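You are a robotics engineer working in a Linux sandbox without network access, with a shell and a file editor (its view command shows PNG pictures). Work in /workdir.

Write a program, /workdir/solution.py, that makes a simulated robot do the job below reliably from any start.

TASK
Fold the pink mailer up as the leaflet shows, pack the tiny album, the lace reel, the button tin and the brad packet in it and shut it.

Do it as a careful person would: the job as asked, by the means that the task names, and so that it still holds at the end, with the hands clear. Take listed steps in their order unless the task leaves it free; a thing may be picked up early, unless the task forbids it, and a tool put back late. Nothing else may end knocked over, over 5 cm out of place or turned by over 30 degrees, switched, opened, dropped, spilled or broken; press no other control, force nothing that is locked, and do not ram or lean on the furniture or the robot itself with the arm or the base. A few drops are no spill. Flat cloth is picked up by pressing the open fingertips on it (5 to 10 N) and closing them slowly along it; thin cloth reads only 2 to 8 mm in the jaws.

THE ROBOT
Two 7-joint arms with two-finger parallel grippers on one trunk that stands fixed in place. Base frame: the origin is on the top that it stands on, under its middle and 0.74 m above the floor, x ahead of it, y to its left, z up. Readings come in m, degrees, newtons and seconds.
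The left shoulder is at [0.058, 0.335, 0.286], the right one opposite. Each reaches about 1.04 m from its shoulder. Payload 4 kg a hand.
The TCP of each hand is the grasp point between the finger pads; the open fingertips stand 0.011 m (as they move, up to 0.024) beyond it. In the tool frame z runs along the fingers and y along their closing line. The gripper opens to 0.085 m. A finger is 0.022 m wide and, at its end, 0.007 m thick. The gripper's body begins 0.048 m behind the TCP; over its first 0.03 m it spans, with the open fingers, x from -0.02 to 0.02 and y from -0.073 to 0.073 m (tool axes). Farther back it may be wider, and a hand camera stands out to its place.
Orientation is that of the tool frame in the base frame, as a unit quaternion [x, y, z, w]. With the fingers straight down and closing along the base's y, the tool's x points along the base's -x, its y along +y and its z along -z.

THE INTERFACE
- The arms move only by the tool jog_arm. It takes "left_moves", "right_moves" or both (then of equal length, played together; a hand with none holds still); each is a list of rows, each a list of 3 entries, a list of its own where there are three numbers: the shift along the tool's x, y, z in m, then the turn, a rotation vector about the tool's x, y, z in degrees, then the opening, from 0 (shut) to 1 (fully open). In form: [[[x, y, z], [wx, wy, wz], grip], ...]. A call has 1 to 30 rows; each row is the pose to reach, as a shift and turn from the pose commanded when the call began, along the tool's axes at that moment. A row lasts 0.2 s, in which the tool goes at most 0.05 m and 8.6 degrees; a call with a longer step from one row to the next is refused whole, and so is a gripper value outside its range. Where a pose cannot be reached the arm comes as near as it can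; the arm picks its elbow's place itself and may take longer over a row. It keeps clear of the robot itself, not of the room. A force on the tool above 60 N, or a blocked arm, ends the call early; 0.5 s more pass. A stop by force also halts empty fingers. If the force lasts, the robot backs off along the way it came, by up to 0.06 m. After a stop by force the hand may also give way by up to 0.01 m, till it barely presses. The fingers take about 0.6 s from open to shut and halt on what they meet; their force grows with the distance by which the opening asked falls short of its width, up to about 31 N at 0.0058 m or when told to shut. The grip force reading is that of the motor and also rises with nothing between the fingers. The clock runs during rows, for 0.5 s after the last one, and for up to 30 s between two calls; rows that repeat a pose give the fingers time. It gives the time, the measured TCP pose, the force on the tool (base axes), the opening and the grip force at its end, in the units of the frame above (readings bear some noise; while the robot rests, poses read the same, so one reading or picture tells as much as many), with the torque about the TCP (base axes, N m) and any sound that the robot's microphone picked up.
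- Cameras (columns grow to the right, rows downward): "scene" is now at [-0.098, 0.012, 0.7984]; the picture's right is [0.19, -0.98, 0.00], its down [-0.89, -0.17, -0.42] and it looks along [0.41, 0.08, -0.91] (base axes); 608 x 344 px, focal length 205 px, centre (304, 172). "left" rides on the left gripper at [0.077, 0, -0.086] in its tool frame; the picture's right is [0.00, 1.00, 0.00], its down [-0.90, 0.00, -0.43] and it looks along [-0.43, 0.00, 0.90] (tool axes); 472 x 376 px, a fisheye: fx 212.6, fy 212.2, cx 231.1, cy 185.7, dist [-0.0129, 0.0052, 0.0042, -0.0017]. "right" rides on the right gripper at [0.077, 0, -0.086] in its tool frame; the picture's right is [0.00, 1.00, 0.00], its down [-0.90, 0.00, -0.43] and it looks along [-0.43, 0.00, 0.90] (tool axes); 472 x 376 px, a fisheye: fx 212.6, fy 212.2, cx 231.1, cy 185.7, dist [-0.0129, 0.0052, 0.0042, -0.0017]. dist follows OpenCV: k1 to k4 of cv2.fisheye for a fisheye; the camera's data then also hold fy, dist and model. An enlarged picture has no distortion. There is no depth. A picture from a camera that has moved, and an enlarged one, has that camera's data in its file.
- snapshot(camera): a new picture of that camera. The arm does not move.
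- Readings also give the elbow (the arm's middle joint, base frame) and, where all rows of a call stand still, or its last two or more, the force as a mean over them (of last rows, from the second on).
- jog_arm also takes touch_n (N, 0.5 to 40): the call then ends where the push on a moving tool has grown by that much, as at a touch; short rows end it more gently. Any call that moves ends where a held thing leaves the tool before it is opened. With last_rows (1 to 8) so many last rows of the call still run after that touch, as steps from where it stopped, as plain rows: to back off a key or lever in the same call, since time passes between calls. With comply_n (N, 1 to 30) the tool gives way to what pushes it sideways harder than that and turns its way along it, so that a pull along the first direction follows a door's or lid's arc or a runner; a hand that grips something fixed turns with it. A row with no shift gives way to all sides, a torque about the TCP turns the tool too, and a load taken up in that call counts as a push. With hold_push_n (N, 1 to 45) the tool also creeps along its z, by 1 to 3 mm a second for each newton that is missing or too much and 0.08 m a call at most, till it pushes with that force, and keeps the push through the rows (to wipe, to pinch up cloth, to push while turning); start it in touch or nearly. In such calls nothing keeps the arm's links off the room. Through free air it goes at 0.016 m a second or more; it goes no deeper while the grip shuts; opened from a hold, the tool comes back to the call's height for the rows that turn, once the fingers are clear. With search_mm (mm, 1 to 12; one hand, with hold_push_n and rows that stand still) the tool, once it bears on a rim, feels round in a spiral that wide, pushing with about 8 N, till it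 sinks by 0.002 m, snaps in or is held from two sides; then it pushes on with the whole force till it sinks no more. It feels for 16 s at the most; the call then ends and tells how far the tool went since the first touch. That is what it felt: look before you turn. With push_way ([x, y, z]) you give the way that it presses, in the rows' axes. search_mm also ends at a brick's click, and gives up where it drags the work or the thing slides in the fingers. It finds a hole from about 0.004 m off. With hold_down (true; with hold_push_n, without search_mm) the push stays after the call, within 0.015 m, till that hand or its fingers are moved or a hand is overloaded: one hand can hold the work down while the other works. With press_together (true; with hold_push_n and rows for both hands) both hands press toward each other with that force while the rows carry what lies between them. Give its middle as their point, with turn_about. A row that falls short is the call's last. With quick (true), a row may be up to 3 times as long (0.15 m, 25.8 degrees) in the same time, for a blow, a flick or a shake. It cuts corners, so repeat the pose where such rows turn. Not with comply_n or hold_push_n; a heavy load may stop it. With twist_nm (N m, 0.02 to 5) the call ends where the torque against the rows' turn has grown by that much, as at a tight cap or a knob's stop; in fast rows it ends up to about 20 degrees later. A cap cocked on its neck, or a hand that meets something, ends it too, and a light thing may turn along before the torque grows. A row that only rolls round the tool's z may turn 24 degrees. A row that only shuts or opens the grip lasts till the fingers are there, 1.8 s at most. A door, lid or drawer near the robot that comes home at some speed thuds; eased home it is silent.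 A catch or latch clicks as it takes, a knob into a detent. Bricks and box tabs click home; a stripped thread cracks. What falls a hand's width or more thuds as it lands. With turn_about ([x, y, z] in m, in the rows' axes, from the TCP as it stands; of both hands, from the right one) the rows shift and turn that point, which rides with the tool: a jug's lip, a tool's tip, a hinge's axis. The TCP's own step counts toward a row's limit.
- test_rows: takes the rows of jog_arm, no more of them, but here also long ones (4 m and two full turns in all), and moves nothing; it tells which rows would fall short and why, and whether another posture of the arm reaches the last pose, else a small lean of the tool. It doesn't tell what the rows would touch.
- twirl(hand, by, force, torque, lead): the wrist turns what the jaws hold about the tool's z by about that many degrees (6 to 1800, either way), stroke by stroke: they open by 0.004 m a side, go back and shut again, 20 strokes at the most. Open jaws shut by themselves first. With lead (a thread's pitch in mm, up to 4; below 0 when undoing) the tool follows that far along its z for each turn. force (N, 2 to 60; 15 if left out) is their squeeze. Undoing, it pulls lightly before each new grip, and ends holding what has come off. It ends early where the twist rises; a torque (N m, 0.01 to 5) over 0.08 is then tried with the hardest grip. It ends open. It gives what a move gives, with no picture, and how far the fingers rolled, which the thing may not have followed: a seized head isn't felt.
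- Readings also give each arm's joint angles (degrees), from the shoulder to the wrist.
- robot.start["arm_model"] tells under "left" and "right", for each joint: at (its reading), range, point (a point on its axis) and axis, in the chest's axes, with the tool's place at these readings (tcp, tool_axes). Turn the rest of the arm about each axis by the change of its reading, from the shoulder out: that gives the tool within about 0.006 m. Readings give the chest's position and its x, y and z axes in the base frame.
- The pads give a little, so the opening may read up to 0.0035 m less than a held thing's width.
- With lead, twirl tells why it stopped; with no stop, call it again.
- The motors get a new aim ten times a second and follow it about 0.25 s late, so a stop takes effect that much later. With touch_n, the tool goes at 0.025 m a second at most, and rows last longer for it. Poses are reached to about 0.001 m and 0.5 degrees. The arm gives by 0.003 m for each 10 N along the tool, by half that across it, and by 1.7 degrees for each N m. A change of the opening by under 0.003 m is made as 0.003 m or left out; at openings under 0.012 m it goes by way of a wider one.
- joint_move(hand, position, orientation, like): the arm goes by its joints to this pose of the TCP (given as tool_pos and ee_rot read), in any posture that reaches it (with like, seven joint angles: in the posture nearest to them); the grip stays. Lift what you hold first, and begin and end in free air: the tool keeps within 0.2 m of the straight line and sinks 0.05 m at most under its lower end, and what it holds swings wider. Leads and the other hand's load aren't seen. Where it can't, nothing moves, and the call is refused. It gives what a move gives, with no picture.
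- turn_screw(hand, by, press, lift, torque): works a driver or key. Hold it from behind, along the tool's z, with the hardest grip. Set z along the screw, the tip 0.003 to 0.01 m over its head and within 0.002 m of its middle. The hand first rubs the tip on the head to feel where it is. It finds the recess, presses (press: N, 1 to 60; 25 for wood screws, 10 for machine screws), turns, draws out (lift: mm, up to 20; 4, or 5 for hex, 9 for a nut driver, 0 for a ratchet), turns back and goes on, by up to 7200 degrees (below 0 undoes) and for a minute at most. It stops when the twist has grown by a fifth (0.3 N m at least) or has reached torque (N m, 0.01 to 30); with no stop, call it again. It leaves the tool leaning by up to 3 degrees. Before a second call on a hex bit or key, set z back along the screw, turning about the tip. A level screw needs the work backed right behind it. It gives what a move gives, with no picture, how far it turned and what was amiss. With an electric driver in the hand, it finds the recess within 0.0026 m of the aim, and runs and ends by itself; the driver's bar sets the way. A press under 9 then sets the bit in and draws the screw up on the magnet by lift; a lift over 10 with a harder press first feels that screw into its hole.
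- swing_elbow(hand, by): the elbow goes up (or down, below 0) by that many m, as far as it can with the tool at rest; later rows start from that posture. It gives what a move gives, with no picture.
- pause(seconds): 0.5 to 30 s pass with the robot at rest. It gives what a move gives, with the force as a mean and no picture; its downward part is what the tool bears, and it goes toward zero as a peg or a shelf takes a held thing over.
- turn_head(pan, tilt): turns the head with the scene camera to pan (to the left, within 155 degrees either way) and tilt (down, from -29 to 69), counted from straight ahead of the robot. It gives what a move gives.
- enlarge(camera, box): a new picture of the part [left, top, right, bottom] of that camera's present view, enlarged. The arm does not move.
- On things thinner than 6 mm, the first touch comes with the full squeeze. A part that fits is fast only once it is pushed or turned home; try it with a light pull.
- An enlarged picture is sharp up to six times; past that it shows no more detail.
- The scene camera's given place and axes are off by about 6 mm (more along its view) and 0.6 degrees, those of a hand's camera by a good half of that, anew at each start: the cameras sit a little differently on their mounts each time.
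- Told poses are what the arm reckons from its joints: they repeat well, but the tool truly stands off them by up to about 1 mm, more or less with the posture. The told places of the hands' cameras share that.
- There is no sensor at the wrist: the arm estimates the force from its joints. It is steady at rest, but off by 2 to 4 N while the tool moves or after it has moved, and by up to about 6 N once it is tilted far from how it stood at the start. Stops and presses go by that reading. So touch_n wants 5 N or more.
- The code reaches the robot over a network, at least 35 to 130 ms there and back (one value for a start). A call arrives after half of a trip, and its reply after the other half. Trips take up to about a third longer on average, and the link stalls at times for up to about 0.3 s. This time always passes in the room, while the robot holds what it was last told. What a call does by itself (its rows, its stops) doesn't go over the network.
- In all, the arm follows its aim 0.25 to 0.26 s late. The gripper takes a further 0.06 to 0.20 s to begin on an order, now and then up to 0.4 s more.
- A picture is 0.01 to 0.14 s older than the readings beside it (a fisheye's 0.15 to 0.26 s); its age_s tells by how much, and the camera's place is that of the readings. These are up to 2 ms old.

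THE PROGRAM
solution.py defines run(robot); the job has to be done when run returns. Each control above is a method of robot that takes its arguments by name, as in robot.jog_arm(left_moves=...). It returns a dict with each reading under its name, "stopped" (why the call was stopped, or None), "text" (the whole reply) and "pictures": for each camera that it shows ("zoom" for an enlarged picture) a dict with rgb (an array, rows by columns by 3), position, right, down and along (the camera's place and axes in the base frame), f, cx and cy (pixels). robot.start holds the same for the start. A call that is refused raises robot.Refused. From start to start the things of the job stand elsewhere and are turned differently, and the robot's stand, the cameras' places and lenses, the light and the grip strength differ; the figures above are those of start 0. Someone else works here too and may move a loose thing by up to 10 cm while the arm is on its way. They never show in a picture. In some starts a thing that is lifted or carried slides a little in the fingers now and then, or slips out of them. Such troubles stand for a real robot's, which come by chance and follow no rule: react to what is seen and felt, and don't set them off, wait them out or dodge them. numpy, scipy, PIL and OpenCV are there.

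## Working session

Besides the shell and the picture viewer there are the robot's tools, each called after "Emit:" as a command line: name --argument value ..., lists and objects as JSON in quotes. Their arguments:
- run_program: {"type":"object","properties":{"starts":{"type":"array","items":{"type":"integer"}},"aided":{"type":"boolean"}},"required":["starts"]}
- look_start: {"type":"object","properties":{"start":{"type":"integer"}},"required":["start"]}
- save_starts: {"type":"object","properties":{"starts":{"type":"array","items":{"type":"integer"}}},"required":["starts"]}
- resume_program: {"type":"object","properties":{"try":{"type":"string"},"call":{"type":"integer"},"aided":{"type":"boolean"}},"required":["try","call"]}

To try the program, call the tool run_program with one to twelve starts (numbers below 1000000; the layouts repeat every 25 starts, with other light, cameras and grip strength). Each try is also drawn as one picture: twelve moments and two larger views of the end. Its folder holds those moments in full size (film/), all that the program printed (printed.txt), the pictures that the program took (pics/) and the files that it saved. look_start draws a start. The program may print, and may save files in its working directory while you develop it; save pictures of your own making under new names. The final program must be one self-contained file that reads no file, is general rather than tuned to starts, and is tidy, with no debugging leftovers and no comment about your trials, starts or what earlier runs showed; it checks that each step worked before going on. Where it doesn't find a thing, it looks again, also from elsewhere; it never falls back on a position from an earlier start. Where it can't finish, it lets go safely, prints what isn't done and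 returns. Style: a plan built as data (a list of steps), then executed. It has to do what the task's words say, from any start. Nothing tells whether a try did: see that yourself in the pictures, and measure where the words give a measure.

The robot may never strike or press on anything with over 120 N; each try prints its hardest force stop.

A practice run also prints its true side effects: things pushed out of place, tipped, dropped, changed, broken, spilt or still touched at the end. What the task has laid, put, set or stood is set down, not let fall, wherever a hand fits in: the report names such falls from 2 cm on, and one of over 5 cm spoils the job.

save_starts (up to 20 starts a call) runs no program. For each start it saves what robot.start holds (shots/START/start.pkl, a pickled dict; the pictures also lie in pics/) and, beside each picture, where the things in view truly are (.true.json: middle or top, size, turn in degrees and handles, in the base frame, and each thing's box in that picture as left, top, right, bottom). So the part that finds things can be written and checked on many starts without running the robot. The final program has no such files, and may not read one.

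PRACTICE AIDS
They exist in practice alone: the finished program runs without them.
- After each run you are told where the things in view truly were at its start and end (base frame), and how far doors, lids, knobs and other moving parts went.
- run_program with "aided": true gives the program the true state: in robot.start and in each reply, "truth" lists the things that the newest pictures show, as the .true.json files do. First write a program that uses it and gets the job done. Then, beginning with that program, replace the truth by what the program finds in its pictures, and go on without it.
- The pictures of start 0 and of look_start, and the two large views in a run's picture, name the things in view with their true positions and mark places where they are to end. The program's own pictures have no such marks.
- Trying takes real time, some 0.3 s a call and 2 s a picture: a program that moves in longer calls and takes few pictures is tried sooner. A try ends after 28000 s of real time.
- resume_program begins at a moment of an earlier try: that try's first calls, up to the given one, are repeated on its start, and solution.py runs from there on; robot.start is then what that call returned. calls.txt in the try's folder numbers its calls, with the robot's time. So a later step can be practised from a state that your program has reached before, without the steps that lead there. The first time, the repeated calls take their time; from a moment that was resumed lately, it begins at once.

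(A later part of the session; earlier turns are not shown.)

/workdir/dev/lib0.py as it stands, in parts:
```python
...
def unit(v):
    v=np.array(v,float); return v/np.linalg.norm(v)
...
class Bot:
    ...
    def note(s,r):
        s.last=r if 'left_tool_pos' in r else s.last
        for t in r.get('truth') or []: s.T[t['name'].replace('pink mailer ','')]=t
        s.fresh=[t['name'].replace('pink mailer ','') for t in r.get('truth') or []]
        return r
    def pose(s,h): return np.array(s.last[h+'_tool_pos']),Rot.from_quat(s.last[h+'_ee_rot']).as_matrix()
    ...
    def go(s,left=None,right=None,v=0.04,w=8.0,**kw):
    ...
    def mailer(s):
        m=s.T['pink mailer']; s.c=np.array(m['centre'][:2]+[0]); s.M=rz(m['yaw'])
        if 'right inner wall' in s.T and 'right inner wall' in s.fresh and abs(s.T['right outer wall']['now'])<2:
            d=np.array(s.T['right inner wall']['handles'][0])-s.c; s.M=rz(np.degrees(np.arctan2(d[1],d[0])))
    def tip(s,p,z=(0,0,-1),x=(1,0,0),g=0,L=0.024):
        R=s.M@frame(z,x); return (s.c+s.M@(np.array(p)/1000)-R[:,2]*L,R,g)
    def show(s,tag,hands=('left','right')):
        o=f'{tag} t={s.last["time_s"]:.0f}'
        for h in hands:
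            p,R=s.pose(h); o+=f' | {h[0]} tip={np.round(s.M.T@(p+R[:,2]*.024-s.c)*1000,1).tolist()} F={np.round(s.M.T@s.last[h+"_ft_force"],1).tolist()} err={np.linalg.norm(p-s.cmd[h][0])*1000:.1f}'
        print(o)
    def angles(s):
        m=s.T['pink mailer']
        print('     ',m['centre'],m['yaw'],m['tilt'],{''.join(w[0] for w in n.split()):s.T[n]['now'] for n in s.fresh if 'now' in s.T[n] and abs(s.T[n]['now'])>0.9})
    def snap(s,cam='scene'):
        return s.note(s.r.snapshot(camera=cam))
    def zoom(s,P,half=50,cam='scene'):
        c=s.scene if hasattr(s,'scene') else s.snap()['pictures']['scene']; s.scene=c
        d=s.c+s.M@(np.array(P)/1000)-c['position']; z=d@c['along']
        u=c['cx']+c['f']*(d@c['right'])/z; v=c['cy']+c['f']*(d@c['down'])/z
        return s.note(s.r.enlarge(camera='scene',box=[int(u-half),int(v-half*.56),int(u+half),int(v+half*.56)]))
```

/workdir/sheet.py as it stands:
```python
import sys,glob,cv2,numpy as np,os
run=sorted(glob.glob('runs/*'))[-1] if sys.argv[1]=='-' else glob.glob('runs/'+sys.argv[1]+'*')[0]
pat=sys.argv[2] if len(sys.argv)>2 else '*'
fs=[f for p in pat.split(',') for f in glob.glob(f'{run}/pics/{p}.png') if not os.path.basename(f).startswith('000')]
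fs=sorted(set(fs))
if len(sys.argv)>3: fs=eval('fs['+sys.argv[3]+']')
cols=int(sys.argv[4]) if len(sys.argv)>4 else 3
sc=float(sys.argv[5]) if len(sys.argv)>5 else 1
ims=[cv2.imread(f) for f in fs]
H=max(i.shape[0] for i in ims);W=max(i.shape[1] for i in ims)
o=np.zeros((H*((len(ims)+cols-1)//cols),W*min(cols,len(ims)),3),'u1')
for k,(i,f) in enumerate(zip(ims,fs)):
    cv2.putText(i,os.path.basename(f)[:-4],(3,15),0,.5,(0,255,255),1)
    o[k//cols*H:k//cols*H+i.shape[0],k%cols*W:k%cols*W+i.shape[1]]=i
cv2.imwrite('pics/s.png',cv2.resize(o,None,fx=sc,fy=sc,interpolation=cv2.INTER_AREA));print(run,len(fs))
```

Emit:
resume_program --try "007_start13" --call 5 --aided true

```text
start 13: the program ran to its end; ended at 65 s after 29 calls; force stops 0; side effects: swap box is still touched; picture: runs/008_start13/film.png
truly, at the start (base frame, m): pink mailer middle [0.298, -0.162, 0.002], turned 100.0 degrees; tiny album middle [0.271, 0.174, 0.014], turned 132.0 degrees; pink mailer inside top [0.294, -0.163, 0.003], turned 100.0 degrees; lace reel middle [0.218, 0.24, 0.014], turned 129.0 degrees; button tin middle [0.349, 0.236, 0.014], turned 121.0 degrees; brad packet middle [0.298, 0.3, 0.013], turned 125.0 degrees; pink mailer right front ear middle [0.37, -0.012, 0.002], turned to -0.0 degrees (shut 90.0, open 0.0); pink mailer right outer wall middle [0.273, -0.024, 0.002], turned to 0.0 degrees (shut 90.0, open 0.0); pink mailer front wall middle [0.395, -0.144, 0.002], turned to 0.0 degrees (shut 90.0, open 0.0); pink mailer right wall top middle [0.266, 0.012, 0.002], turned to 0.0 degrees (shut 90.0, open 0.0); pink mailer right inner wall middle [0.26, 0.046, 0.002], turned to 0.0 degrees (shut 90.0, open 0.0); wooden goods platter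 middle [0.285, 0.236, 0.005], turned 129.0 degrees; pink mailer right back ear middle [0.178, -0.047, 0.002], turned to 0.0 degrees (shut 90.0, open 0.0); pink mailer back wall middle [0.201, -0.18, 0.002], turned to -0.0 degrees (shut 90.0, open 0.0); pink mailer left front ear middle [0.419, -0.277, 0.002], turned to -0.0 degrees (shut 90.0, open 0.0); pink mailer left outer wall middle [0.324, -0.301, 0.002], turned to 0.0 degrees (shut 90.0, open 0.0)
truly, at the end (base frame, m): pink mailer middle [0.299, -0.163, 0.002], turned 100.0 degrees; tiny album middle [0.271, 0.174, 0.014], turned 132.0 degrees; pink mailer inside top [0.295, -0.163, 0.003], turned 100.0 degrees; lace reel middle [0.218, 0.24, 0.014], turned 129.0 degrees; button tin middle [0.349, 0.236, 0.014], turned 121.0 degrees; brad packet middle [0.298, 0.3, 0.013], turned 125.0 degrees; pink mailer front wall middle [0.396, -0.145, 0.002], turned to 0.0 degrees (shut 90.0, open 0.0); pink mailer right outer wall middle [0.273, -0.024, 0.002], turned to 0.0 degrees (shut 90.0, open 0.0); pink mailer back wall middle [0.201, -0.181, 0.002], turned to 0.0 degrees (shut 90.0, open 0.0); pink mailer left front ear middle [0.419, -0.277, 0.002], turned to 0.0 degrees (shut 90.0, open 0.0); pink mailer right back ear middle [0.178, -0.048, 0.002], turned to 0.0 degrees (shut 90.0, open 0.0); pink mailer right front ear middle [0.37, -0.012, 0.002], turned to 0.0 degrees (shut 90.0, open 0.0); pink mailer right wall top middle [0.266, 0.011, 0.002], turned to -0.0 degrees (shut 90.0, open 0.0); pink mailer right inner wall middle [0.26, 0.046, 0.002], turned to -0.0 degrees (shut 90.0, open 0.0); pink mailer left outer wall middle [0.324, -0.301, 0.002], turned to 0.0 degrees (shut 90.0, open 0.0);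 pink mailer left back ear middle [0.227, -0.313, 0.002], turned to 0.0 degrees (shut 90.0, open 0.0)
truly, parts that move: pink mailer right front ear turns from 90 (shut) to 0 (open) degrees: -0 at the start, -0 to -0 on the way, 0 at the end; pink mailer right outer wall turns from 90 (shut) to 0 (open) degrees: 0 at the start, 0 to 0 on the way, 0 at the end; pink mailer front wall turns from 90 (shut) to 0 (open) degrees: 0 at the start, 0 to 0 on the way, 0 at the end; pink mailer right wall top turns from 90 (shut) to 0 (open) degrees: 0 at the start, 0 to 0 on the way, -0 at the end; pink mailer right inner wall turns from 90 (shut) to 0 (open) degrees: 0 at the start, 0 to 0 on the way, -0 at the end; pink mailer right back ear turns from 90 (shut) to 0 (open) degrees: 0 at the start, 0 to 0 on the way, 0 at the end; pink mailer back wall turns from 90 (shut) to 0 (open) degrees: -0 at the start, -0 to -0 on the way, 0 at the end; pink mailer left front ear turns from 90 (shut) to 0 (open) degrees: -0 at the start, -0 to -0 on the way, 0 at the end
hold t=33 | l tip=[29.3, 0.9, 6.5] F=[0.1, 1.7, 10.2] err=4.6 | r tip=[-49.8, -143.1, 1.1] F=[1.1, -0.0, -0.3] err=0.3
hold t=34 | l tip=[29.3, 0.8, 6.5] F=[0.3, 2.0, 11.0] err=4.6 | r tip=[-49.9, -143.1, 1.1] F=[1.1, 0.1, -0.4] err=0.2
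(-140, 1.2) t=35 | l tip=[29.3, 0.8, 6.5] F=[0.3, 2.0, 11.1] err=4.6 | r tip=[-49.3, -140.6, 1.1] F=[1.2, -0.7, -0.3] err=1.0
(-138.5, 1.2) t=36 | l tip=[29.3, 0.8, 6.5] F=[0.3, 2.0, 11.1] err=4.6 | r tip=[-49.4, -139.1, 1.0] F=[1.3, -1.3, -0.5] err=1.0
(-137.5, 1.2) t=38 | l tip=[29.3, 0.7, 6.5] F=[0.3, 2.0, 11.0] err=4.5 | r tip=[-49.1, -138.2, 1.1] F=[0.8, -1.6, -0.4] err=1.2
(-136.5, 1.2) t=39 | l tip=[29.3, 0.7, 6.5] F=[0.2, 2.0, 11.0] err=4.5 | r tip=[-49.8, -136.9, 1.8] F=[2.2, -1.2, 2.0] err=0.8
(-136.5, 4) t=40 | l tip=[29.3, 0.7, 6.5] F=[0.3, 2.0, 11.1] err=4.5 | r tip=[-49.9, -137.0, 3.6] F=[0.7, -1.0, -0.7] err=0.7
      [0.298, -0.162, 0.002] 100.0 0 {}
(-136.5, 8) t=42 | l tip=[29.3, 0.7, 6.5] F=[0.2, 1.9, 11.1] err=4.5 | r tip=[-49.9, -137.0, 8.0] F=[-0.3, -1.4, -0.3] err=0.6
      [0.298, -0.162, 0.002] 100.0 0 {}
(-135.5, 14) t=43 | l tip=[29.3, 0.7, 6.5] F=[0.2, 1.9, 11.0] err=4.5 | r tip=[-49.5, -136.1, 14.4] F=[1.3, -1.9, -0.6] err=0.9
      [0.298, -0.162, 0.002] 100.0 0 {}
(-133, 22) t=44 | l tip=[29.3, 0.7, 6.5] F=[0.2, 1.9, 11.0] err=4.5 | r tip=[-49.4, -133.3, 22.2] F=[1.1, -1.5, -0.5] err=0.8
      [0.298, -0.162, 0.002] 100.0 0 {}
(-128, 28) t=46 | l tip=[29.3, 0.7, 6.5] F=[0.1, 1.9, 11.0] err=4.5 | r tip=[-49.1, -128.3, 28.0] F=[0.8, -1.4, -0.2] err=1.0
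      [0.298, -0.162, 0.002] 100.0 0 {}
(-118, 28) t=47 | l tip=[29.3, 0.7, 6.5] F=[0.1, 1.8, 10.9] err=4.5 | r tip=[-49.2, -118.3, 27.9] F=[-0.5, -1.6, 0.0] err=1.0
      [0.298, -0.162, 0.002] 100.0 0 {}
(-105, 28) t=49 | l tip=[29.3, 0.6, 6.5] F=[0.1, 1.9, 11.0] err=4.5 | r tip=[-49.4, -105.4, 28.2] F=[-0.0, -0.2, 0.1] err=0.8
      [0.298, -0.162, 0.002] 100.0 0 {}
(-90, 30) t=51 | l tip=[29.2, 0.7, 6.5] F=[0.1, 1.9, 11.0] err=4.5 | r tip=[-49.7, -90.4, 30.0] F=[0.4, -1.7, 0.0] err=0.6
      [0.298, -0.162, 0.002] 100.0 0 {}
(-80, 35) t=52 | l tip=[29.2, 0.7, 6.5] F=[0.1, 1.8, 11.0] err=4.5 | r tip=[-49.6, -80.6, 34.9] F=[-0.7, -2.3, -1.5] err=0.8
      [0.298, -0.162, 0.002] 100.0 0 {}
back t=54 | l tip=[29.2, 0.7, 6.5] F=[0.0, 1.8, 11.0] err=4.5 | r tip=[-49.1, -150.4, 35.0] F=[0.2, 0.3, -0.4] err=1.1
      [0.299, -0.162, 0.002] 100.0 0 {}
      [0.299, -0.163, 0.002] 100.0 0 {}
```

```bash
cd /workdir; cat > dev/e1.py <<'E'
def run(robot):
    b=Bot(robot); b.snap(); b.mailer(); b.grip={'left':0,'right':0}
    zl=(-0.35,0,-1); X=(-1,0,0)
    b.go(left=[b.tip((30,0,-2),z=zl,x=(1,0,0))],right=[b.tip((-50,-143,0.6),x=X)]); b.show('hold')
    for y,z in ((-138,.6),(-136.5,.6),(-135.5,.6),(-134.5,.6),(-133.5,.6),(-132.5,.6)):
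        b.go(right=[b.tip((-50,y,z),x=X)]*3,v=0.005); b.show((y,z),['right'])
    b.note(robot.enlarge(camera='right',box=[190,180,270,260]))
    for y,z in ((-132.5,3),(-132.5,6),(-132,12),(-130,22)):
        b.go(right=[b.tip((-50,y,z),x=X)]*3,v=0.005); b.show((y,z),['right'])
        b.note(robot.enlarge(camera='right',box=[170,160,290,280]));b.angles()
    b.snap('right'); b.angles()
E
cat dev/lib0.py dev/kin.py dev/e1.py > solution.py
```

```text
(no output)
```

Emit:
resume_program --try "007_start13" --call 5 --aided true

```text
start 13: the program ran to its end; ended at 46 s after 18 calls; force stops 0; side effects: swap box is still touched; picture: runs/009_start13/film.png
truly, at the start (base frame, m): pink mailer middle [0.298, -0.162, 0.002], turned 100.0 degrees; tiny album middle [0.271, 0.174, 0.014], turned 132.0 degrees; pink mailer inside top [0.294, -0.163, 0.003], turned 100.0 degrees; lace reel middle [0.218, 0.24, 0.014], turned 129.0 degrees; button tin middle [0.349, 0.236, 0.014], turned 121.0 degrees; brad packet middle [0.298, 0.3, 0.013], turned 125.0 degrees; pink mailer right front ear middle [0.37, -0.012, 0.002], turned to -0.0 degrees (shut 90.0, open 0.0); pink mailer right outer wall middle [0.273, -0.024, 0.002], turned to 0.0 degrees (shut 90.0, open 0.0); pink mailer front wall middle [0.395, -0.144, 0.002], turned to 0.0 degrees (shut 90.0, open 0.0); pink mailer right wall top middle [0.266, 0.012, 0.002], turned to 0.0 degrees (shut 90.0, open 0.0); pink mailer right inner wall middle [0.26, 0.046, 0.002], turned to 0.0 degrees (shut 90.0, open 0.0); wooden goods platter middle [0.285, 0.236, 0.005], turned 129.0 degrees; pink mailer right back ear middle [0.178, -0.047, 0.002], turned to 0.0 degrees (shut 90.0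, open 0.0); pink mailer back wall middle [0.201, -0.18, 0.002], turned to -0.0 degrees (shut 90.0, open 0.0); pink mailer left front ear middle [0.419, -0.277, 0.002], turned to -0.0 degrees (shut 90.0, open 0.0); pink mailer left outer wall middle [0.324, -0.301, 0.002], turned to 0.0 degrees (shut 90.0, open 0.0)
truly, at the end (base frame, m): pink mailer middle [0.298, -0.163, 0.002], turned 100.0 degrees; tiny album middle [0.271, 0.174, 0.014], turned 132.0 degrees; pink mailer inside top [0.294, -0.163, 0.003], turned 100.0 degrees; lace reel middle [0.218, 0.24, 0.014], turned 129.0 degrees; button tin middle [0.349, 0.236, 0.014], turned 121.0 degrees; brad packet middle [0.298, 0.3, 0.013], turned 125.0 degrees; pink mailer front wall middle [0.396, -0.145, 0.002], turned to 0.0 degrees (shut 90.0, open 0.0); pink mailer left front ear middle [0.419, -0.277, 0.002], turned to 0.0 degrees (shut 90.0, open 0.0); pink mailer right outer wall middle [0.273, -0.024, 0.002], turned to 0.0 degrees (shut 90.0, open 0.0); pink mailer back wall middle [0.201, -0.181, 0.002], turned to 0.0 degrees (shut 90.0, open 0.0); pink mailer right back ear middle [0.178, -0.048, 0.002], turned to 0.0 degrees (shut 90.0, open 0.0); pink mailer right front ear middle [0.37, -0.012, 0.002], turned to 0.0 degrees (shut 90.0, open 0.0); pink mailer right wall top middle [0.266, 0.011, 0.002], turned to -0.0 degrees (shut 90.0, open 0.0); pink mailer left outer wall middle [0.324, -0.301, 0.002], turned to 0.0 degrees (shut 90.0, open 0.0); pink mailer right inner wall middle [0.26, 0.046, 0.002], turned to -0.0 degrees (shut 90.0, open 0.0); pink mailer left wall top middle [0.331, -0.336, 0.002], turned to -0.0 degrees (shut 90.0, open 0.0)
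truly, parts that move: pink mailer right front ear turns from 90 (shut) to 0 (open) degrees: -0 at the start, -0 to -0 on the way, 0 at the end; pink mailer right outer wall turns from 90 (shut) to 0 (open) degrees: 0 at the start, 0 to 0 on the way, 0 at the end; pink mailer front wall turns from 90 (shut) to 0 (open) degrees: 0 at the start, 0 to 0 on the way, 0 at the end; pink mailer right wall top turns from 90 (shut) to 0 (open) degrees: 0 at the start, 0 to 0 on the way, -0 at the end; pink mailer right inner wall turns from 90 (shut) to 0 (open) degrees: 0 at the start, 0 to 0 on the way, -0 at the end; pink mailer right back ear turns from 90 (shut) to 0 (open) degrees: 0 at the start, 0 to 0 on the way, 0 at the end; pink mailer back wall turns from 90 (shut) to 0 (open) degrees: -0 at the start, -0 to -0 on the way, 0 at the end; pink mailer left front ear turns from 90 (shut) to 0 (open) degrees: -0 at the start, -0 to -0 on the way, 0 at the end
hold t=33 | l tip=[29.4, 0.9, 6.3] F=[2.3, 1.6, 18.7] err=8.4 | r tip=[-49.2, -143.2, 1.2] F=[0.9, -0.5, -1.1] err=1.1
(-138, 0.6) t=34 | r tip=[-49.8, -138.2, 1.5] F=[0.3, -1.4, -0.5] err=1.0
(-136.5, 0.6) t=35 | r tip=[-49.5, -137.2, 1.9] F=[0.3, -2.4, 1.5] err=1.6
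(-135.5, 0.6) t=36 | r tip=[-49.4, -136.7, 1.9] F=[0.1, -3.1, 2.7] err=1.9
(-134.5, 0.6) t=38 | r tip=[-49.4, -135.7, 2.6] F=[0.4, -3.2, 3.1] err=2.4
(-133.5, 0.6) t=39 | r tip=[-49.5, -134.8, 2.6] F=[0.5, -3.2, 3.9] err=2.4
(-132.5, 0.6) t=40 | r tip=[-49.3, -134.1, 2.4] F=[0.3, -3.9, 3.5] err=2.5
(-132.5, 3) t=41 | r tip=[-49.3, -132.4, 2.9] F=[0.3, -1.3, -0.1] err=0.8
      [0.298, -0.163, 0.002] 100.0 0 {}
(-132.5, 6) t=42 | r tip=[-49.4, -132.6, 6.2] F=[-0.1, -0.6, -1.1] err=0.7
      [0.298, -0.163, 0.002] 100.0 0 {}
(-132, 12) t=44 | r tip=[-49.5, -132.3, 12.0] F=[1.0, -1.1, -1.5] err=0.6
      [0.298, -0.163, 0.002] 100.0 0 {}
(-130, 22) t=46 | r tip=[-49.2, -130.4, 22.4] F=[1.0, -1.3, -0.6] err=1.1
      [0.298, -0.163, 0.002] 100.0 0 {}
      [0.298, -0.163, 0.002] 100.0 0 {}
```

```bash
cd /workdir; python3 sheet.py - '*zoom' : 5 0.8
```

```text
runs/009_start13 5
```

View /workdir/pics/s.png

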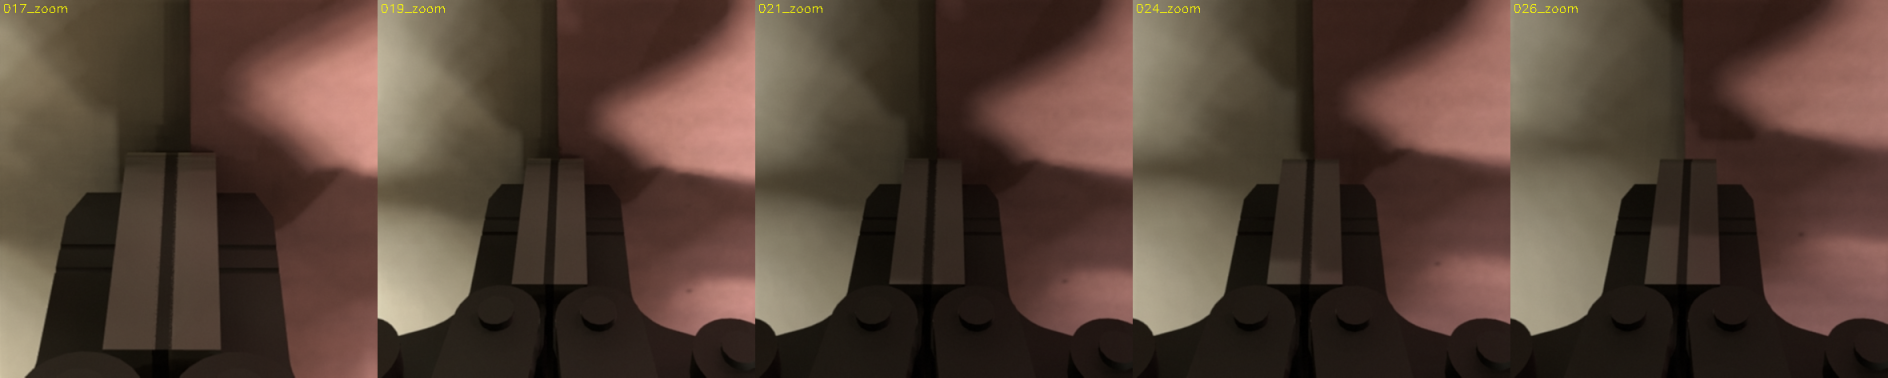

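```bash
cd /workdir; cat >> dev/lib0.py <<'E'
def tiplen(w): return 0.024-(56.9-np.sqrt(57.1**2-(w/2-4.9)**2))*0.000935
def pad(b,p,inw,tilt,w,xs):
    """pad corner of the outer finger at p; inw = direction towards the hinge; tool leans outward by tilt"""
    inw=unit(inw); t=np.radians(tilt); z=inw*np.sin(t)+np.array([0,0,-np.cos(t)]); n=inw*np.cos(t)+np.array([0,0,np.sin(t)])
    return b.tip(np.array(p)+n*w/2,z=z,x=xs,g=w/85,L=tiplen(w))
def padpos(b,h,inw,w):
    p,R=b.pose(h); n=R[:,1]*np.sign(R[:,1]@(b.M@np.array(inw)))
    return np.round(b.M.T@(p+R[:,2]*tiplen(w)-n*w/2000-b.c)*1000,1).tolist(),np.round(b.M.T@b.last[h+'_ft_force'],1).tolist()
E
cat > dev/e1.py <<'E'
def run(robot):
    b=Bot(robot); b.snap(); b.mailer(); b.grip={'left':0,'right':0}
    zl=(-0.35,0,-1); X=(-1,0,0); I=(0,1,0); W=50
    b.go(left=[b.tip((30,0,0),z=zl,x=(1,0,0))],right=[b.tip((-50,-143,20),x=X)]); b.show('hold')
    for tilt in (40,30,20,10):
        b.go(right=[pad(b,(-50,-140,15),I,tilt,W,X)]*3)
        b.go(right=[pad(b,(-50,-140,-5),I,tilt,W,X)],touch_n=5); pp=padpos(b,'right',I,W);print(tilt,pp,b.last['right_width'])
    tilt=10; z0=pp[0][2]-0.7
    for y,z in ((-134,0),(-132,0),(-131,0),(-130,0),(-129,0),(-129,4),(-129,8),(-128,14),(-125,22)):
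        b.go(right=[pad(b,(-50,y,z+z0),I,tilt,W,X)]*3,v=0.005); print((y,z),padpos(b,'right',I,W))
        if z>0: b.note(robot.enlarge(camera='right',box=[130,130,330,330]));b.angles()
    b.snap('right'); b.angles()
E
cat dev/lib0.py dev/kin.py dev/e1.py > solution.py
```

```text
(no output)
```

Emit:
resume_program --try "007_start13" --call 5 --aided true

```text
start 13: the program ran to its end; ended at 57 s after 24 calls; force stops 0; side effects: swap box is still touched; picture: runs/010_start13/film.png
truly, at the start (base frame, m): pink mailer middle [0.298, -0.162, 0.002], turned 100.0 degrees; tiny album middle [0.271, 0.174, 0.014], turned 132.0 degrees; pink mailer inside top [0.294, -0.163, 0.003], turned 100.0 degrees; lace reel middle [0.218, 0.24, 0.014], turned 129.0 degrees; button tin middle [0.349, 0.236, 0.014], turned 121.0 degrees; brad packet middle [0.298, 0.3, 0.013], turned 125.0 degrees; pink mailer right front ear middle [0.37, -0.012, 0.002], turned to -0.0 degrees (shut 90.0, open 0.0); pink mailer right outer wall middle [0.273, -0.024, 0.002], turned to 0.0 degrees (shut 90.0, open 0.0); pink mailer front wall middle [0.395, -0.144, 0.002], turned to 0.0 degrees (shut 90.0, open 0.0); pink mailer right wall top middle [0.266, 0.012, 0.002], turned to 0.0 degrees (shut 90.0, open 0.0); pink mailer right inner wall middle [0.26, 0.046, 0.002], turned to 0.0 degrees (shut 90.0, open 0.0); wooden goods platter middle [0.285, 0.236, 0.005], turned 129.0 degrees; pink mailer right back ear middle [0.178, -0.047, 0.002], turned to 0.0 degrees (shut 90.0, open 0.0); pink mailer back wall middle [0.201, -0.18, 0.002], turned to -0.0 degrees (shut 90.0, open 0.0); pink mailer left front ear middle [0.419, -0.277, 0.002], turned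 to -0.0 degrees (shut 90.0, open 0.0); pink mailer left outer wall middle [0.324, -0.301, 0.002], turned to 0.0 degrees (shut 90.0, open 0.0)
truly, at the end (base frame, m): pink mailer middle [0.295, -0.163, 0.002], turned 100.0 degrees; tiny album middle [0.271, 0.174, 0.014], turned 132.0 degrees; pink mailer inside top [0.291, -0.163, 0.003], turned 100.0 degrees; lace reel middle [0.218, 0.24, 0.014], turned 129.0 degrees; button tin middle [0.349, 0.236, 0.014], turned 121.0 degrees; brad packet middle [0.298, 0.3, 0.013], turned 125.0 degrees; pink mailer front wall middle [0.392, -0.145, 0.002], turned to 0.0 degrees (shut 90.0, open 0.0); pink mailer left front ear middle [0.415, -0.278, 0.002], turned to 0.0 degrees (shut 90.0, open 0.0); pink mailer right outer wall middle [0.27, -0.024, 0.002], turned to 0.0 degrees (shut 90.0, open 0.0); pink mailer back wall middle [0.197, -0.18, 0.002], turned to -0.0 degrees (shut 90.0, open 0.0); pink mailer right front ear middle [0.367, -0.013, 0.002], turned to 0.0 degrees (shut 90.0, open 0.0); pink mailer right wall top middle [0.263, 0.011, 0.002], turned to -0.0 degrees (shut 90.0, open 0.0); pink mailer right back ear middle [0.175, -0.047, 0.002], turned to 0.0 degrees (shut 90.0, open 0.0); pink mailer left outer wall middle [0.32, -0.301, 0.002], turned to 0.0 degrees (shut 90.0, open 0.0); pink mailer left wall top middle [0.326, -0.337, 0.002], turned to -0.0 degrees (shut 90.0, open 0.0); pink mailer right inner wall middle [0.257, 0.046, 0.002], turned to -0.0 degrees (shut 90.0, open 0.0)
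truly, parts that move: pink mailer right front ear turns from 90 (shut) to 0 (open) degrees: -0 at the start, -0 to -0 on the way, 0 at the end; pink mailer right outer wall turns from 90 (shut) to 0 (open) degrees: 0 at the start, 0 to 0 on the way, 0 at the end; pink mailer front wall turns from 90 (shut) to 0 (open) degrees: 0 at the start, 0 to 0 on the way, 0 at the end; pink mailer right wall top turns from 90 (shut) to 0 (open) degrees: 0 at the start, 0 to 0 on the way, -0 at the end; pink mailer right inner wall turns from 90 (shut) to 0 (open) degrees: 0 at the start, 0 to 0 on the way, -0 at the end; pink mailer right back ear turns from 90 (shut) to 0 (open) degrees: 0 at the start, 0 to 0 on the way, 0 at the end; pink mailer back wall turns from 90 (shut) to 0 (open) degrees: -0 at the start, -0 to -0 on the way, -0 at the end; pink mailer left front ear turns from 90 (shut) to 0 (open) degrees: -0 at the start, -0 to -0 on the way, 0 at the end
hold t=33 | l tip=[29.4, 0.9, 6.4] F=[1.3, 2.3, 14.2] err=6.4 | r tip=[-49.5, -143.3, 20.5] F=[1.1, -1.0, -0.8] err=0.8
  stopped: stopped in row 1 (right hand): the force on the tool changed by as much as was asked; the commanded pose now lies on the row's line, as far along as the tool got
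40 ([-49.2, -140.5, 3.1], [0.8, -2.9, 2.3]) 0.0496
  stopped: stopped in row 1 (right hand): the force on the tool changed by as much as was asked; the commanded pose now lies on the row's line, as far along as the tool got
30 ([-49.6, -140.6, 2.5], [0.6, -1.3, -0.2]) 0.0496
  stopped: stopped in row 1 (right hand): the force on the tool changed by as much as was asked; the commanded pose now lies on the row's line, as far along as the tool got
20 ([-50.5, -139.2, 1.9], [0.9, -1.5, 1.6]) 0.0496
  stopped: stopped in row 1 (right hand): the force on the tool changed by as much as was asked; the commanded pose now lies on the row's line, as far along as the tool got
10 ([-50.3, -140.2, 1.3], [0.7, -1.9, 0.7]) 0.0496
(-134, 0) ([-49.9, -134.6, 1.1], [-0.5, -3.9, 1.9])
(-132, 0) ([-49.5, -133.2, 1.2], [-0.4, -4.1, 2.0])
(-131, 0) ([-50.0, -131.4, 1.3], [-0.8, -2.8, 3.0])
(-130, 0) ([-50.0, -131.2, 1.3], [-0.5, -4.0, 2.8])
(-129, 0) ([-49.9, -130.2, 0.9], [-0.6, -4.0, 2.7])
(-129, 4) ([-49.7, -128.8, 4.6], [-0.1, -2.0, 0.5])
      [0.295, -0.163, 0.002] 100.0 0 {}
(-129, 8) ([-49.8, -128.9, 8.5], [-0.2, -1.7, 0.3])
      [0.295, -0.163, 0.002] 100.0 0 {}
(-128, 14) ([-49.4, -128.0, 13.9], [-0.1, -2.0, 0.3])
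      [0.295, -0.163, 0.002] 100.0 0 {}
(-125, 22) ([-49.9, -124.8, 21.8], [-0.2, -1.6, -1.4])
      [0.295, -0.163, 0.002] 100.0 0 {}
      [0.295, -0.163, 0.002] 100.0 0 {}
```

```bash
cd /workdir; python3 sheet.py - '*zoom' : 5 0.8
```

```text
runs/010_start13 4
```

View /workdir/pics/s.png

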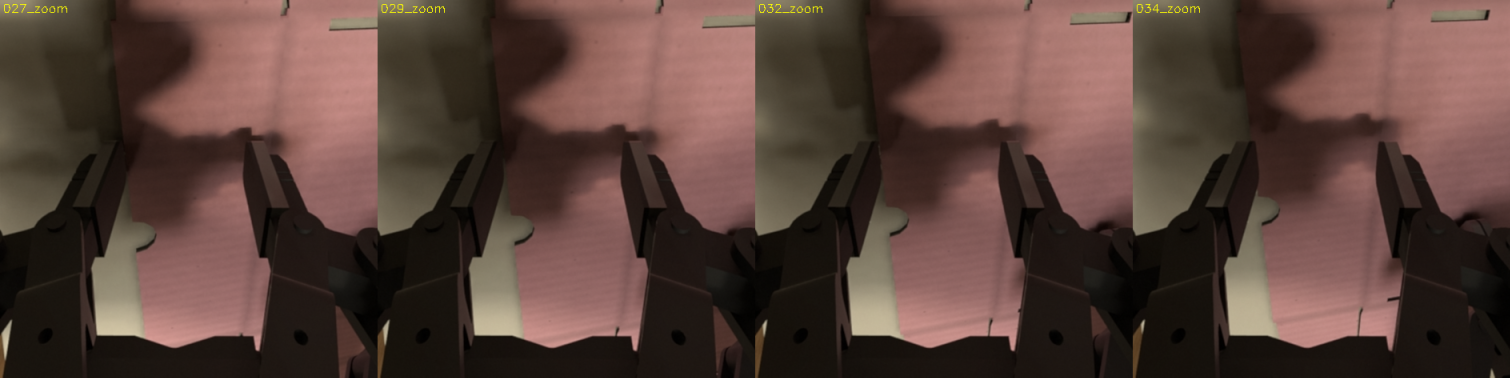

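```bash
cd /workdir; cat > dev/e1.py <<'E'
def run(robot):
    b=Bot(robot); b.snap(); b.mailer(); b.grip={'left':0,'right':0}
    X=(-1,0,0); I=(0,1,0); W=50
    b.go(left=[b.tip((60,0,20),x=(1,0,0),g=.6)]*4,right=[b.tip((-50,-143,20),x=X)]); b.show('hold')
    b.go(left=[b.tip((60,0,3-8),x=(1,0,0),g=.6,L=tiplen(51))]*3,v=.008); b.show('hold')
    for tilt,z0 in ((20,1.2),(10,0.5),(30,1.8)):
        b.snap('right'); b.mailer()
        b.go(right=[pad(b,(-50,-140,15),I,tilt,W,X)]*3+[pad(b,(-50,-140,z0),I,tilt,W,X)]*2);print(tilt,padpos(b,'right',I,W))
        b.go(right=[pad(b,(-50,-129,z0),I,tilt,W,X),pad(b,(-50,-127,z0+4),I,tilt,W,X),pad(b,(-50,-124,z0+12),I,tilt,W,X)],v=0.004); print(padpos(b,'right',I,W)); b.show('',['left'])
        b.note(robot.enlarge(camera='right',box=[130,130,330,330]));b.angles()
        b.go(right=[pad(b,(-50,-140,15),I,tilt,W,X)]*3)
        b.snap('right'); b.angles()
E
cat dev/lib0.py dev/kin.py dev/e1.py > solution.py
```

```text
(no output)
```

Emit:
resume_program --try "007_start13" --call 5 --aided true

```text
start 13: the program ran to its end; ended at 53 s after 21 calls; force stops 0; side effects: swap box is still touched; picture: runs/011_start13/film.png
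truly, at the start (base frame, m): pink mailer middle [0.298, -0.162, 0.002], turned 100.0 degrees; tiny album middle [0.271, 0.174, 0.014], turned 132.0 degrees; pink mailer inside top [0.294, -0.163, 0.003], turned 100.0 degrees; lace reel middle [0.218, 0.24, 0.014], turned 129.0 degrees; button tin middle [0.349, 0.236, 0.014], turned 121.0 degrees; brad packet middle [0.298, 0.3, 0.013], turned 125.0 degrees; pink mailer right front ear middle [0.37, -0.012, 0.002], turned to -0.0 degrees (shut 90.0, open 0.0); pink mailer right outer wall middle [0.273, -0.024, 0.002], turned to 0.0 degrees (shut 90.0, open 0.0); pink mailer front wall middle [0.395, -0.144, 0.002], turned to 0.0 degrees (shut 90.0, open 0.0); pink mailer right wall top middle [0.266, 0.012, 0.002], turned to 0.0 degrees (shut 90.0, open 0.0); pink mailer right inner wall middle [0.26, 0.046, 0.002], turned to 0.0 degrees (shut 90.0, open 0.0); wooden goods platter middle [0.285, 0.236, 0.005], turned 129.0 degrees; pink mailer right back ear middle [0.178, -0.047, 0.002], turned to 0.0 degrees (shut 90.0, open 0.0); pink mailer back wall middle [0.201, -0.18, 0.002], turned to -0.0 degrees (shut 90.0, open 0.0); pink mailer left front ear middle [0.419, -0.277, 0.002], turned to -0.0 degrees (shut 90.0, open 0.0); pink mailer left outer wall middle [0.324, -0.301, 0.002], turned to 0.0 degrees (shut 90.0, open 0.0)
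truly, at the end (base frame, m): pink mailer middle [0.297, -0.163, 0.002], turned 100.0 degrees; tiny album middle [0.271, 0.174, 0.014], turned 132.0 degrees; pink mailer inside top [0.293, -0.164, 0.003], turned 100.0 degrees; lace reel middle [0.218, 0.24, 0.014], turned 129.0 degrees; button tin middle [0.349, 0.236, 0.014], turned 121.0 degrees; brad packet middle [0.298, 0.3, 0.013], turned 125.0 degrees; pink mailer front wall middle [0.395, -0.146, 0.002], turned to 0.0 degrees (shut 90.0, open 0.0); pink mailer right outer wall middle [0.273, -0.024, 0.002], turned to 0.0 degrees (shut 90.0, open 0.0); pink mailer left front ear middle [0.417, -0.279, 0.002], turned to 0.0 degrees (shut 90.0, open 0.0); pink mailer back wall middle [0.2, -0.18, 0.002], turned to 0.0 degrees (shut 90.0, open 0.0); pink mailer right wall top middle [0.267, 0.011, 0.002], turned to -0.0 degrees (shut 90.0, open 0.0); pink mailer right front ear middle [0.37, -0.013, 0.002], turned to 0.0 degrees (shut 90.0, open 0.0); pink mailer right back ear middle [0.178, -0.047, 0.002], turned to 0.0 degrees (shut 90.0, open 0.0); pink mailer right inner wall middle [0.26, 0.046, 0.002], turned to -0.0 degrees (shut 90.0, open 0.0); pink mailer left outer wall middle [0.322, -0.302, 0.002], turned to 0.0 degrees (shut 90.0, open 0.0); pink mailer left wall top middle [0.328, -0.337, 0.002], turned to -0.0 degrees (shut 90.0, open 0.0)
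truly, parts that move: pink mailer right front ear turns from 90 (shut) to 0 (open) degrees: -0 at the start, -0 to -0 on the way, 0 at the end; pink mailer right outer wall turns from 90 (shut) to 0 (open) degrees: 0 at the start, 0 to 0 on the way, 0 at the end; pink mailer front wall turns from 90 (shut) to 0 (open) degrees: 0 at the start, 0 to 1 on the way, 0 at the end; pink mailer right wall top turns from 90 (shut) to 0 (open) degrees: 0 at the start, 0 to 0 on the way, -0 at the end; pink mailer right inner wall turns from 90 (shut) to 0 (open) degrees: 0 at the start, 0 to 0 on the way, -0 at the end; pink mailer right back ear turns from 90 (shut) to 0 (open) degrees: 0 at the start, 0 to 0 on the way, 0 at the end; pink mailer back wall turns from 90 (shut) to 0 (open) degrees: -0 at the start, -0 to -0 on the way, 0 at the end; pink mailer left front ear turns from 90 (shut) to 0 (open) degrees: -0 at the start, -0 to -0 on the way, 0 at the end
hold t=34 | l tip=[60.2, 0.4, 19.9] F=[-1.0, -0.5, 0.8] err=0.4 | r tip=[-49.5, -143.6, 20.0] F=[0.3, -1.1, -1.3] err=0.8
hold t=36 | l tip=[58.9, -1.3, -1.4] F=[4.2, -0.2, 17.2] err=7.2 | r tip=[-49.4, -143.6, 20.1] F=[0.3, -1.0, -1.3] err=0.9
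20 ([-50.0, -140.2, 1.8], [0.4, -0.5, 2.6])
([-49.5, -124.4, 13.4], [0.6, -1.4, 0.6])
 t=41 | l tip=[59.5, -1.6, -1.5] F=[3.0, 0.3, 15.6] err=7.2
      [0.298, -0.163, 0.002] 100.0 0 {'fw': 1.0}
      [0.298, -0.163, 0.002] 100.0 0 {'fw': 1.0}
10 ([-49.7, -140.3, 1.1], [0.9, -2.3, 2.1])
([-49.7, -124.6, 13.0], [1.1, -1.4, 1.0])
 t=46 | l tip=[59.5, -0.9, -1.2] F=[2.5, 0.5, 15.4] err=7.4
      [0.297, -0.163, 0.002] 100.0 0 {}
      [0.297, -0.163, 0.002] 100.0 0 {}
30 ([-50.0, -140.6, 2.6], [-0.5, -1.5, 3.6])
([-49.3, -124.7, 14.5], [1.0, -2.6, 0.2])
 t=52 | l tip=[59.2, -1.6, -1.2] F=[2.3, 0.5, 15.4] err=7.4
      [0.297, -0.163, 0.002] 100.0 0 {}
      [0.297, -0.163, 0.002] 100.0 0 {}
```

```bash
cd /workdir; cat > dev/e1.py <<'E'
def run(robot):
    b=Bot(robot); b.snap(); b.mailer(); b.grip={'left':0,'right':0}
    X=(-1,0,0); I=(0,1,0); W=50
    b.go(left=[b.tip((60,0,20),x=(1,0,0),g=0)]*4,right=[b.tip((-50,-143,20),x=X)]); b.show('hold')
    b.go(left=[b.tip((60,0,3-10),x=(1,0,0),g=0)]*3,v=.008); b.show('hold')
    tilt=8; z0=0.3
    b.go(right=[pad(b,(-50,-140,15),I,tilt,W,X)]*3+[pad(b,(-50,-136,z0),I,tilt,W,X)]*2);print(tilt,padpos(b,'right',I,W))
    for y,z in ((-132,0),(-130,0),(-128,0),(-126,0),(-124,0),(-124,2),(-124,4),(-124,7)):
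        b.go(right=[pad(b,(-50,y,z+z0),I,tilt,W,X)]*3,v=0.005); print((y,z),padpos(b,'right',I,W),b.last['right_width'],b.last['right_torque'],b.last['left_ft_force'])
        b.note(robot.enlarge(camera='right',box=[155,180,225,250]));b.angles()
E
cat dev/lib0.py dev/kin.py dev/e1.py > solution.py
```

```text
(no output)
```

Emit:
resume_program --try "007_start13" --call 5 --aided true

```text
start 13: the program ran to its end; ended at 47 s after 20 calls; force stops 0; side effects: swap box is still touched; swap box front is still touched; picture: runs/012_start13/film.png
truly, at the start (base frame, m): pink mailer middle [0.298, -0.162, 0.002], turned 100.0 degrees; tiny album middle [0.271, 0.174, 0.014], turned 132.0 degrees; pink mailer inside top [0.294, -0.163, 0.003], turned 100.0 degrees; lace reel middle [0.218, 0.24, 0.014], turned 129.0 degrees; button tin middle [0.349, 0.236, 0.014], turned 121.0 degrees; brad packet middle [0.298, 0.3, 0.013], turned 125.0 degrees; pink mailer right front ear middle [0.37, -0.012, 0.002], turned to -0.0 degrees (shut 90.0, open 0.0); pink mailer right outer wall middle [0.273, -0.024, 0.002], turned to 0.0 degrees (shut 90.0, open 0.0); pink mailer front wall middle [0.395, -0.144, 0.002], turned to 0.0 degrees (shut 90.0, open 0.0); pink mailer right wall top middle [0.266, 0.012, 0.002], turned to 0.0 degrees (shut 90.0, open 0.0); pink mailer right inner wall middle [0.26, 0.046, 0.002], turned to 0.0 degrees (shut 90.0, open 0.0); wooden goods platter middle [0.285, 0.236, 0.005], turned 129.0 degrees; pink mailer right back ear middle [0.178, -0.047, 0.002], turned to 0.0 degrees (shut 90.0, open 0.0); pink mailer back wall middle [0.201, -0.18, 0.002], turned to -0.0 degrees (shut 90.0, open 0.0);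 pink mailer left front ear middle [0.419, -0.277, 0.002], turned to -0.0 degrees (shut 90.0, open 0.0); pink mailer left outer wall middle [0.324, -0.301, 0.002], turned to 0.0 degrees (shut 90.0, open 0.0)
truly, at the end (base frame, m): pink mailer middle [0.297, -0.163, 0.002], turned 100.0 degrees; tiny album middle [0.271, 0.174, 0.014], turned 132.0 degrees; pink mailer inside top [0.293, -0.164, 0.003], turned 100.0 degrees; lace reel middle [0.218, 0.24, 0.014], turned 129.0 degrees; button tin middle [0.349, 0.236, 0.014], turned 121.0 degrees; brad packet middle [0.298, 0.3, 0.013], turned 125.0 degrees; pink mailer front wall middle [0.394, -0.146, 0.005], turned to 5.7 degrees (shut 90.0, open 0.0); pink mailer right outer wall middle [0.273, -0.024, 0.002], turned to 0.0 degrees (shut 90.0, open 0.0); pink mailer left front ear middle [0.416, -0.279, 0.005], turned to -0.0 degrees (shut 90.0, open 0.0); pink mailer right wall top middle [0.267, 0.011, 0.002], turned to -0.0 degrees (shut 90.0, open 0.0); pink mailer back wall middle [0.199, -0.18, 0.002], turned to 0.0 degrees (shut 90.0, open 0.0); pink mailer right front ear middle [0.37, -0.014, 0.005], turned to 0.0 degrees (shut 90.0, open 0.0); pink mailer right back ear middle [0.178, -0.047, 0.002], turned to 0.0 degrees (shut 90.0, open 0.0); pink mailer left outer wall middle [0.321, -0.302, 0.002], turned to 0.0 degrees (shut 90.0, open 0.0); pink mailer right inner wall middle [0.261, 0.046, 0.002], turned to -0.0 degrees (shut 90.0, open 0.0); pink mailer left wall top middle [0.327, -0.337, 0.002], turned to -0.0 degrees (shut 90.0, open 0.0)
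truly, parts that move: pink mailer right front ear turns from 90 (shut) to 0 (open) degrees: -0 at the start, -0 to -0 on the way, 0 at the end; pink mailer right outer wall turns from 90 (shut) to 0 (open) degrees: 0 at the start, 0 to 0 on the way, 0 at the end; pink mailer front wall turns from 90 (shut) to 0 (open) degrees: 0 at the start, 0 to 5.7 on the way, 5.7 at the end; pink mailer right wall top turns from 90 (shut) to 0 (open) degrees: 0 at the start, 0 to 0 on the way, -0 at the end; pink mailer right inner wall turns from 90 (shut) to 0 (open) degrees: 0 at the start, 0 to 0 on the way, -0 at the end; pink mailer right back ear turns from 90 (shut) to 0 (open) degrees: 0 at the start, 0 to 0 on the way, 0 at the end; pink mailer back wall turns from 90 (shut) to 0 (open) degrees: -0 at the start, -0 to -0 on the way, 0 at the end; pink mailer left front ear turns from 90 (shut) to 0 (open) degrees: -0 at the start, -0 to -0 on the way, -0 at the end
hold t=34 | l tip=[59.7, 0.2, 20.2] F=[-0.6, -0.4, 0.9] err=0.5 | r tip=[-49.7, -143.6, 19.8] F=[0.1, -1.4, -1.3] err=0.7
hold t=36 | l tip=[60.2, -0.4, 2.5] F=[6.4, 1.8, 22.2] err=9.5 | r tip=[-49.6, -143.5, 19.8] F=[0.2, -1.3, -1.3] err=0.7
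8 ([-50.0, -136.4, 1.0], [0.2, -0.9, 1.2])
(-132, 0) ([-49.9, -133.1, 0.8], [-1.6, -1.7, 2.4]) 0.05 [0.01, 0.11, -0.05] [-2.8, 5.8, 22.1]
      [0.298, -0.162, 0.002] 100.0 0 {}
(-130, 0) ([-49.6, -131.4, 0.8], [-0.2, -3.2, -0.1]) 0.05 [-0.13, 0.27, -0.04] [-2.8, 5.8, 22.1]
      [0.298, -0.162, 0.002] 100.0 0 {}
(-128, 0) ([-49.6, -130.7, 1.4], [-0.5, -6.4, -0.3]) 0.0507 [-0.2, 0.15, -0.05] [-2.9, 5.7, 22.1]
      [0.298, -0.162, 0.002] 100.0 0 {}
(-126, 0) ([-50.5, -129.9, 1.2], [-0.4, -6.9, 0.0]) 0.0507 [-0.16, 0.07, 0.0] [-3.2, 5.2, 21.9]
      [0.298, -0.163, 0.002] 100.0 0 {}
(-124, 0) ([-50.9, -128.8, 1.2], [-1.5, -8.3, 1.0]) 0.0513 [-0.14, 0.02, -0.05] [-3.3, 4.9, 21.8]
      [0.297, -0.163, 0.002] 100.0 0 {}
(-124, 2) ([-51.2, -128.6, 3.2], [-2.7, -8.0, -0.1]) 0.0513 [-0.12, -0.04, -0.09] [-3.4, 4.8, 21.7]
      [0.297, -0.163, 0.002] 100.0 0 {'fw': 1.9}
(-124, 4) ([-51.2, -128.6, 5.3], [-2.4, -8.2, -0.5]) 0.0513 [-0.11, -0.02, -0.13] [-3.5, 4.8, 21.8]
      [0.297, -0.163, 0.002] 100.0 0 {'fw': 3.9}
(-124, 7) ([-51.2, -128.1, 7.4], [-3.1, -7.9, -1.2]) 0.0513 [-0.05, 0.03, -0.29] [-3.5, 4.8, 21.8]
      [0.297, -0.163, 0.002] 100.0 0 {'fw': 5.7}
```

```bash
cd /workdir; sed -i 's/^ims=\[cv2.imread(f) for f in fs\]/ims=[(255*(cv2.imread(f)\/255.)**float(os.environ.get("G",1))).astype("u1") for f in fs]/' sheet.py; G=0.55 python3 sheet.py - '*zoom' : 4 0.8
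```

```text
runs/012_start13 8
```

View /workdir/pics/s.png

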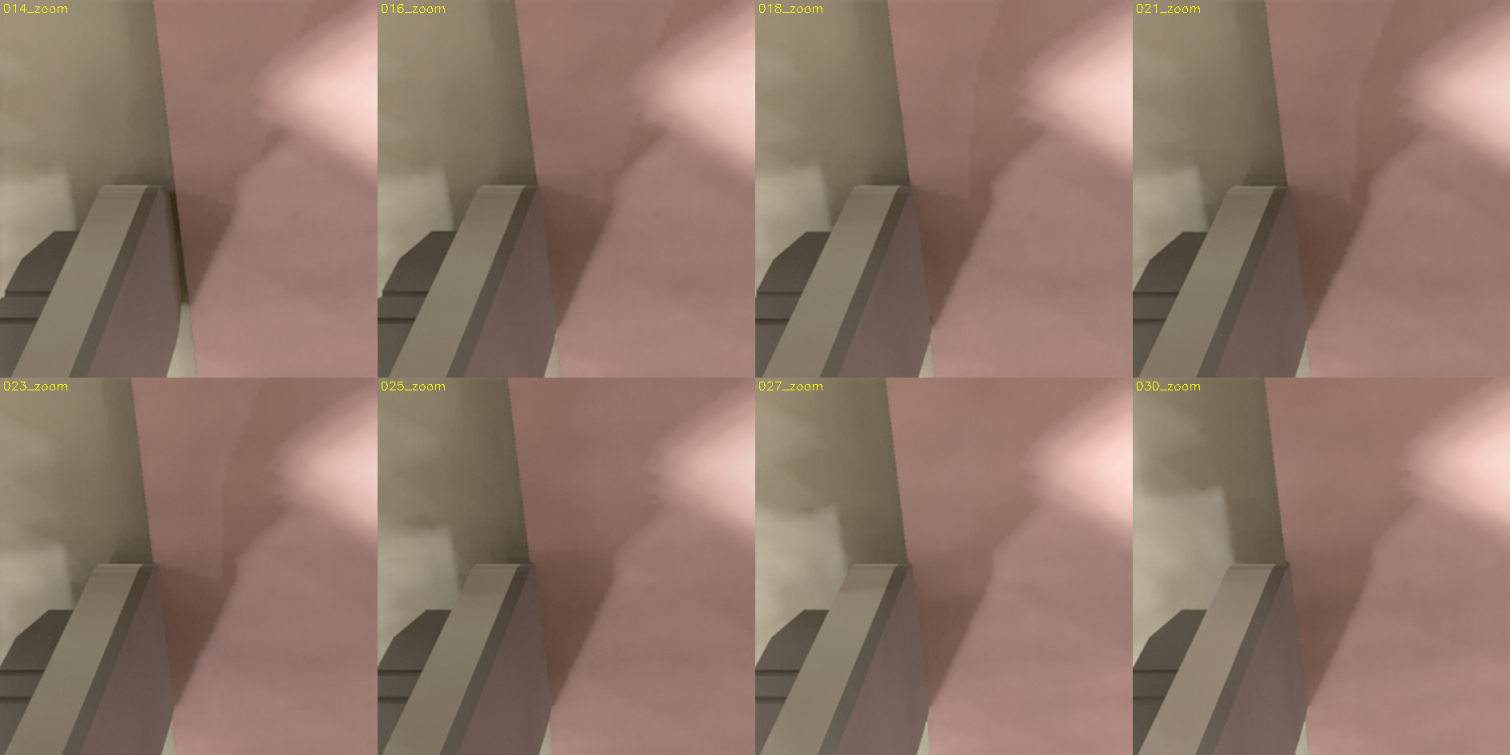

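```bash
cd /workdir; cat > dev/e1.py <<'E'
def run(robot):
    b=Bot(robot); b.snap(); b.mailer(); b.grip={'left':0,'right':50/85}
    X=(-1,0,0); I=(0,1,0); W=50
    def A(tag):
        b.snap('right'); print(tag,b.T['front wall']['now'] if 'front wall' in b.fresh else None,b.T['pink mailer']['centre'],np.round(b.M.T@b.last['right_ft_force'],1))
    b.cmd['right']=pad(b,(-50,-124,7.3),I,8,W,X)[:2]
    arc=lambda a,r:(-50,-66.5-r*np.cos(np.radians(a)),1.5+r*np.sin(np.radians(a)))
    b.go(right=[pad(b,arc(a,60),I,8+a/2,W,X) for a in (10,15,20,25,30,35,40)],v=.006); A('hook40')
    b.go(right=[pad(b,arc(40,75),I,28,W,X),pad(b,(-50,-150,45),I,28,W,X)],v=.01); A('free')
    b.note(robot.pause(seconds=5)); A('5s')
    b.go(right=[b.tip((-50,-155,30),x=X,g=0)]*3)
    def P(a,r=45):
        t=np.radians(a); u=np.array([0,-np.cos(t),np.sin(t)]); n=np.array([0,np.sin(t),np.cos(t)])
        ta=np.radians(min(a-25,60)); z=np.array([0,np.cos(ta),-np.sin(ta)])
        return b.tip(np.array([-50,-66.5,1.5])+u*r-n*6,z=z,x=X,g=0)
    def Q(a,r=45):
        t=np.radians(a); u=np.array([0,-np.cos(t),np.sin(t)]); n=np.array([0,np.sin(t),np.cos(t)])
        return b.tip(np.array([-50,-66.5,1.5])+u*r-n*6,z=(0,.9,-1),x=X,g=0)
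    b.go(right=[b.tip((-50,-140,8),z=(0,.9,-1),x=X,g=0),b.tip((-50,-115,8),z=(0,.9,-1),x=X,g=0)],v=.02); A('under')
    for top in (60,90,110,130,150):
        b.go(right=[Q(a) for a in range(40,top+1,10)]+[Q(top)]*2,v=.012); A(top)
        b.go(right=[Q(a,50) for a in range(top,29,-10)],v=.012); A(' free')
    b.note(robot.pause(seconds=10)); A('10s')
    b.note(robot.pause(seconds=30)); A('30s')
    b.zoom((0,0,0),70)
E
cat dev/lib0.py dev/kin.py dev/e1.py > solution.py; tail -4 runs/012*/calls.txt
```

```text
22 46.1 s jog_arm
23 46.2 s enlarge
24 47.4 s jog_arm
25 47.5 s enlarge
```

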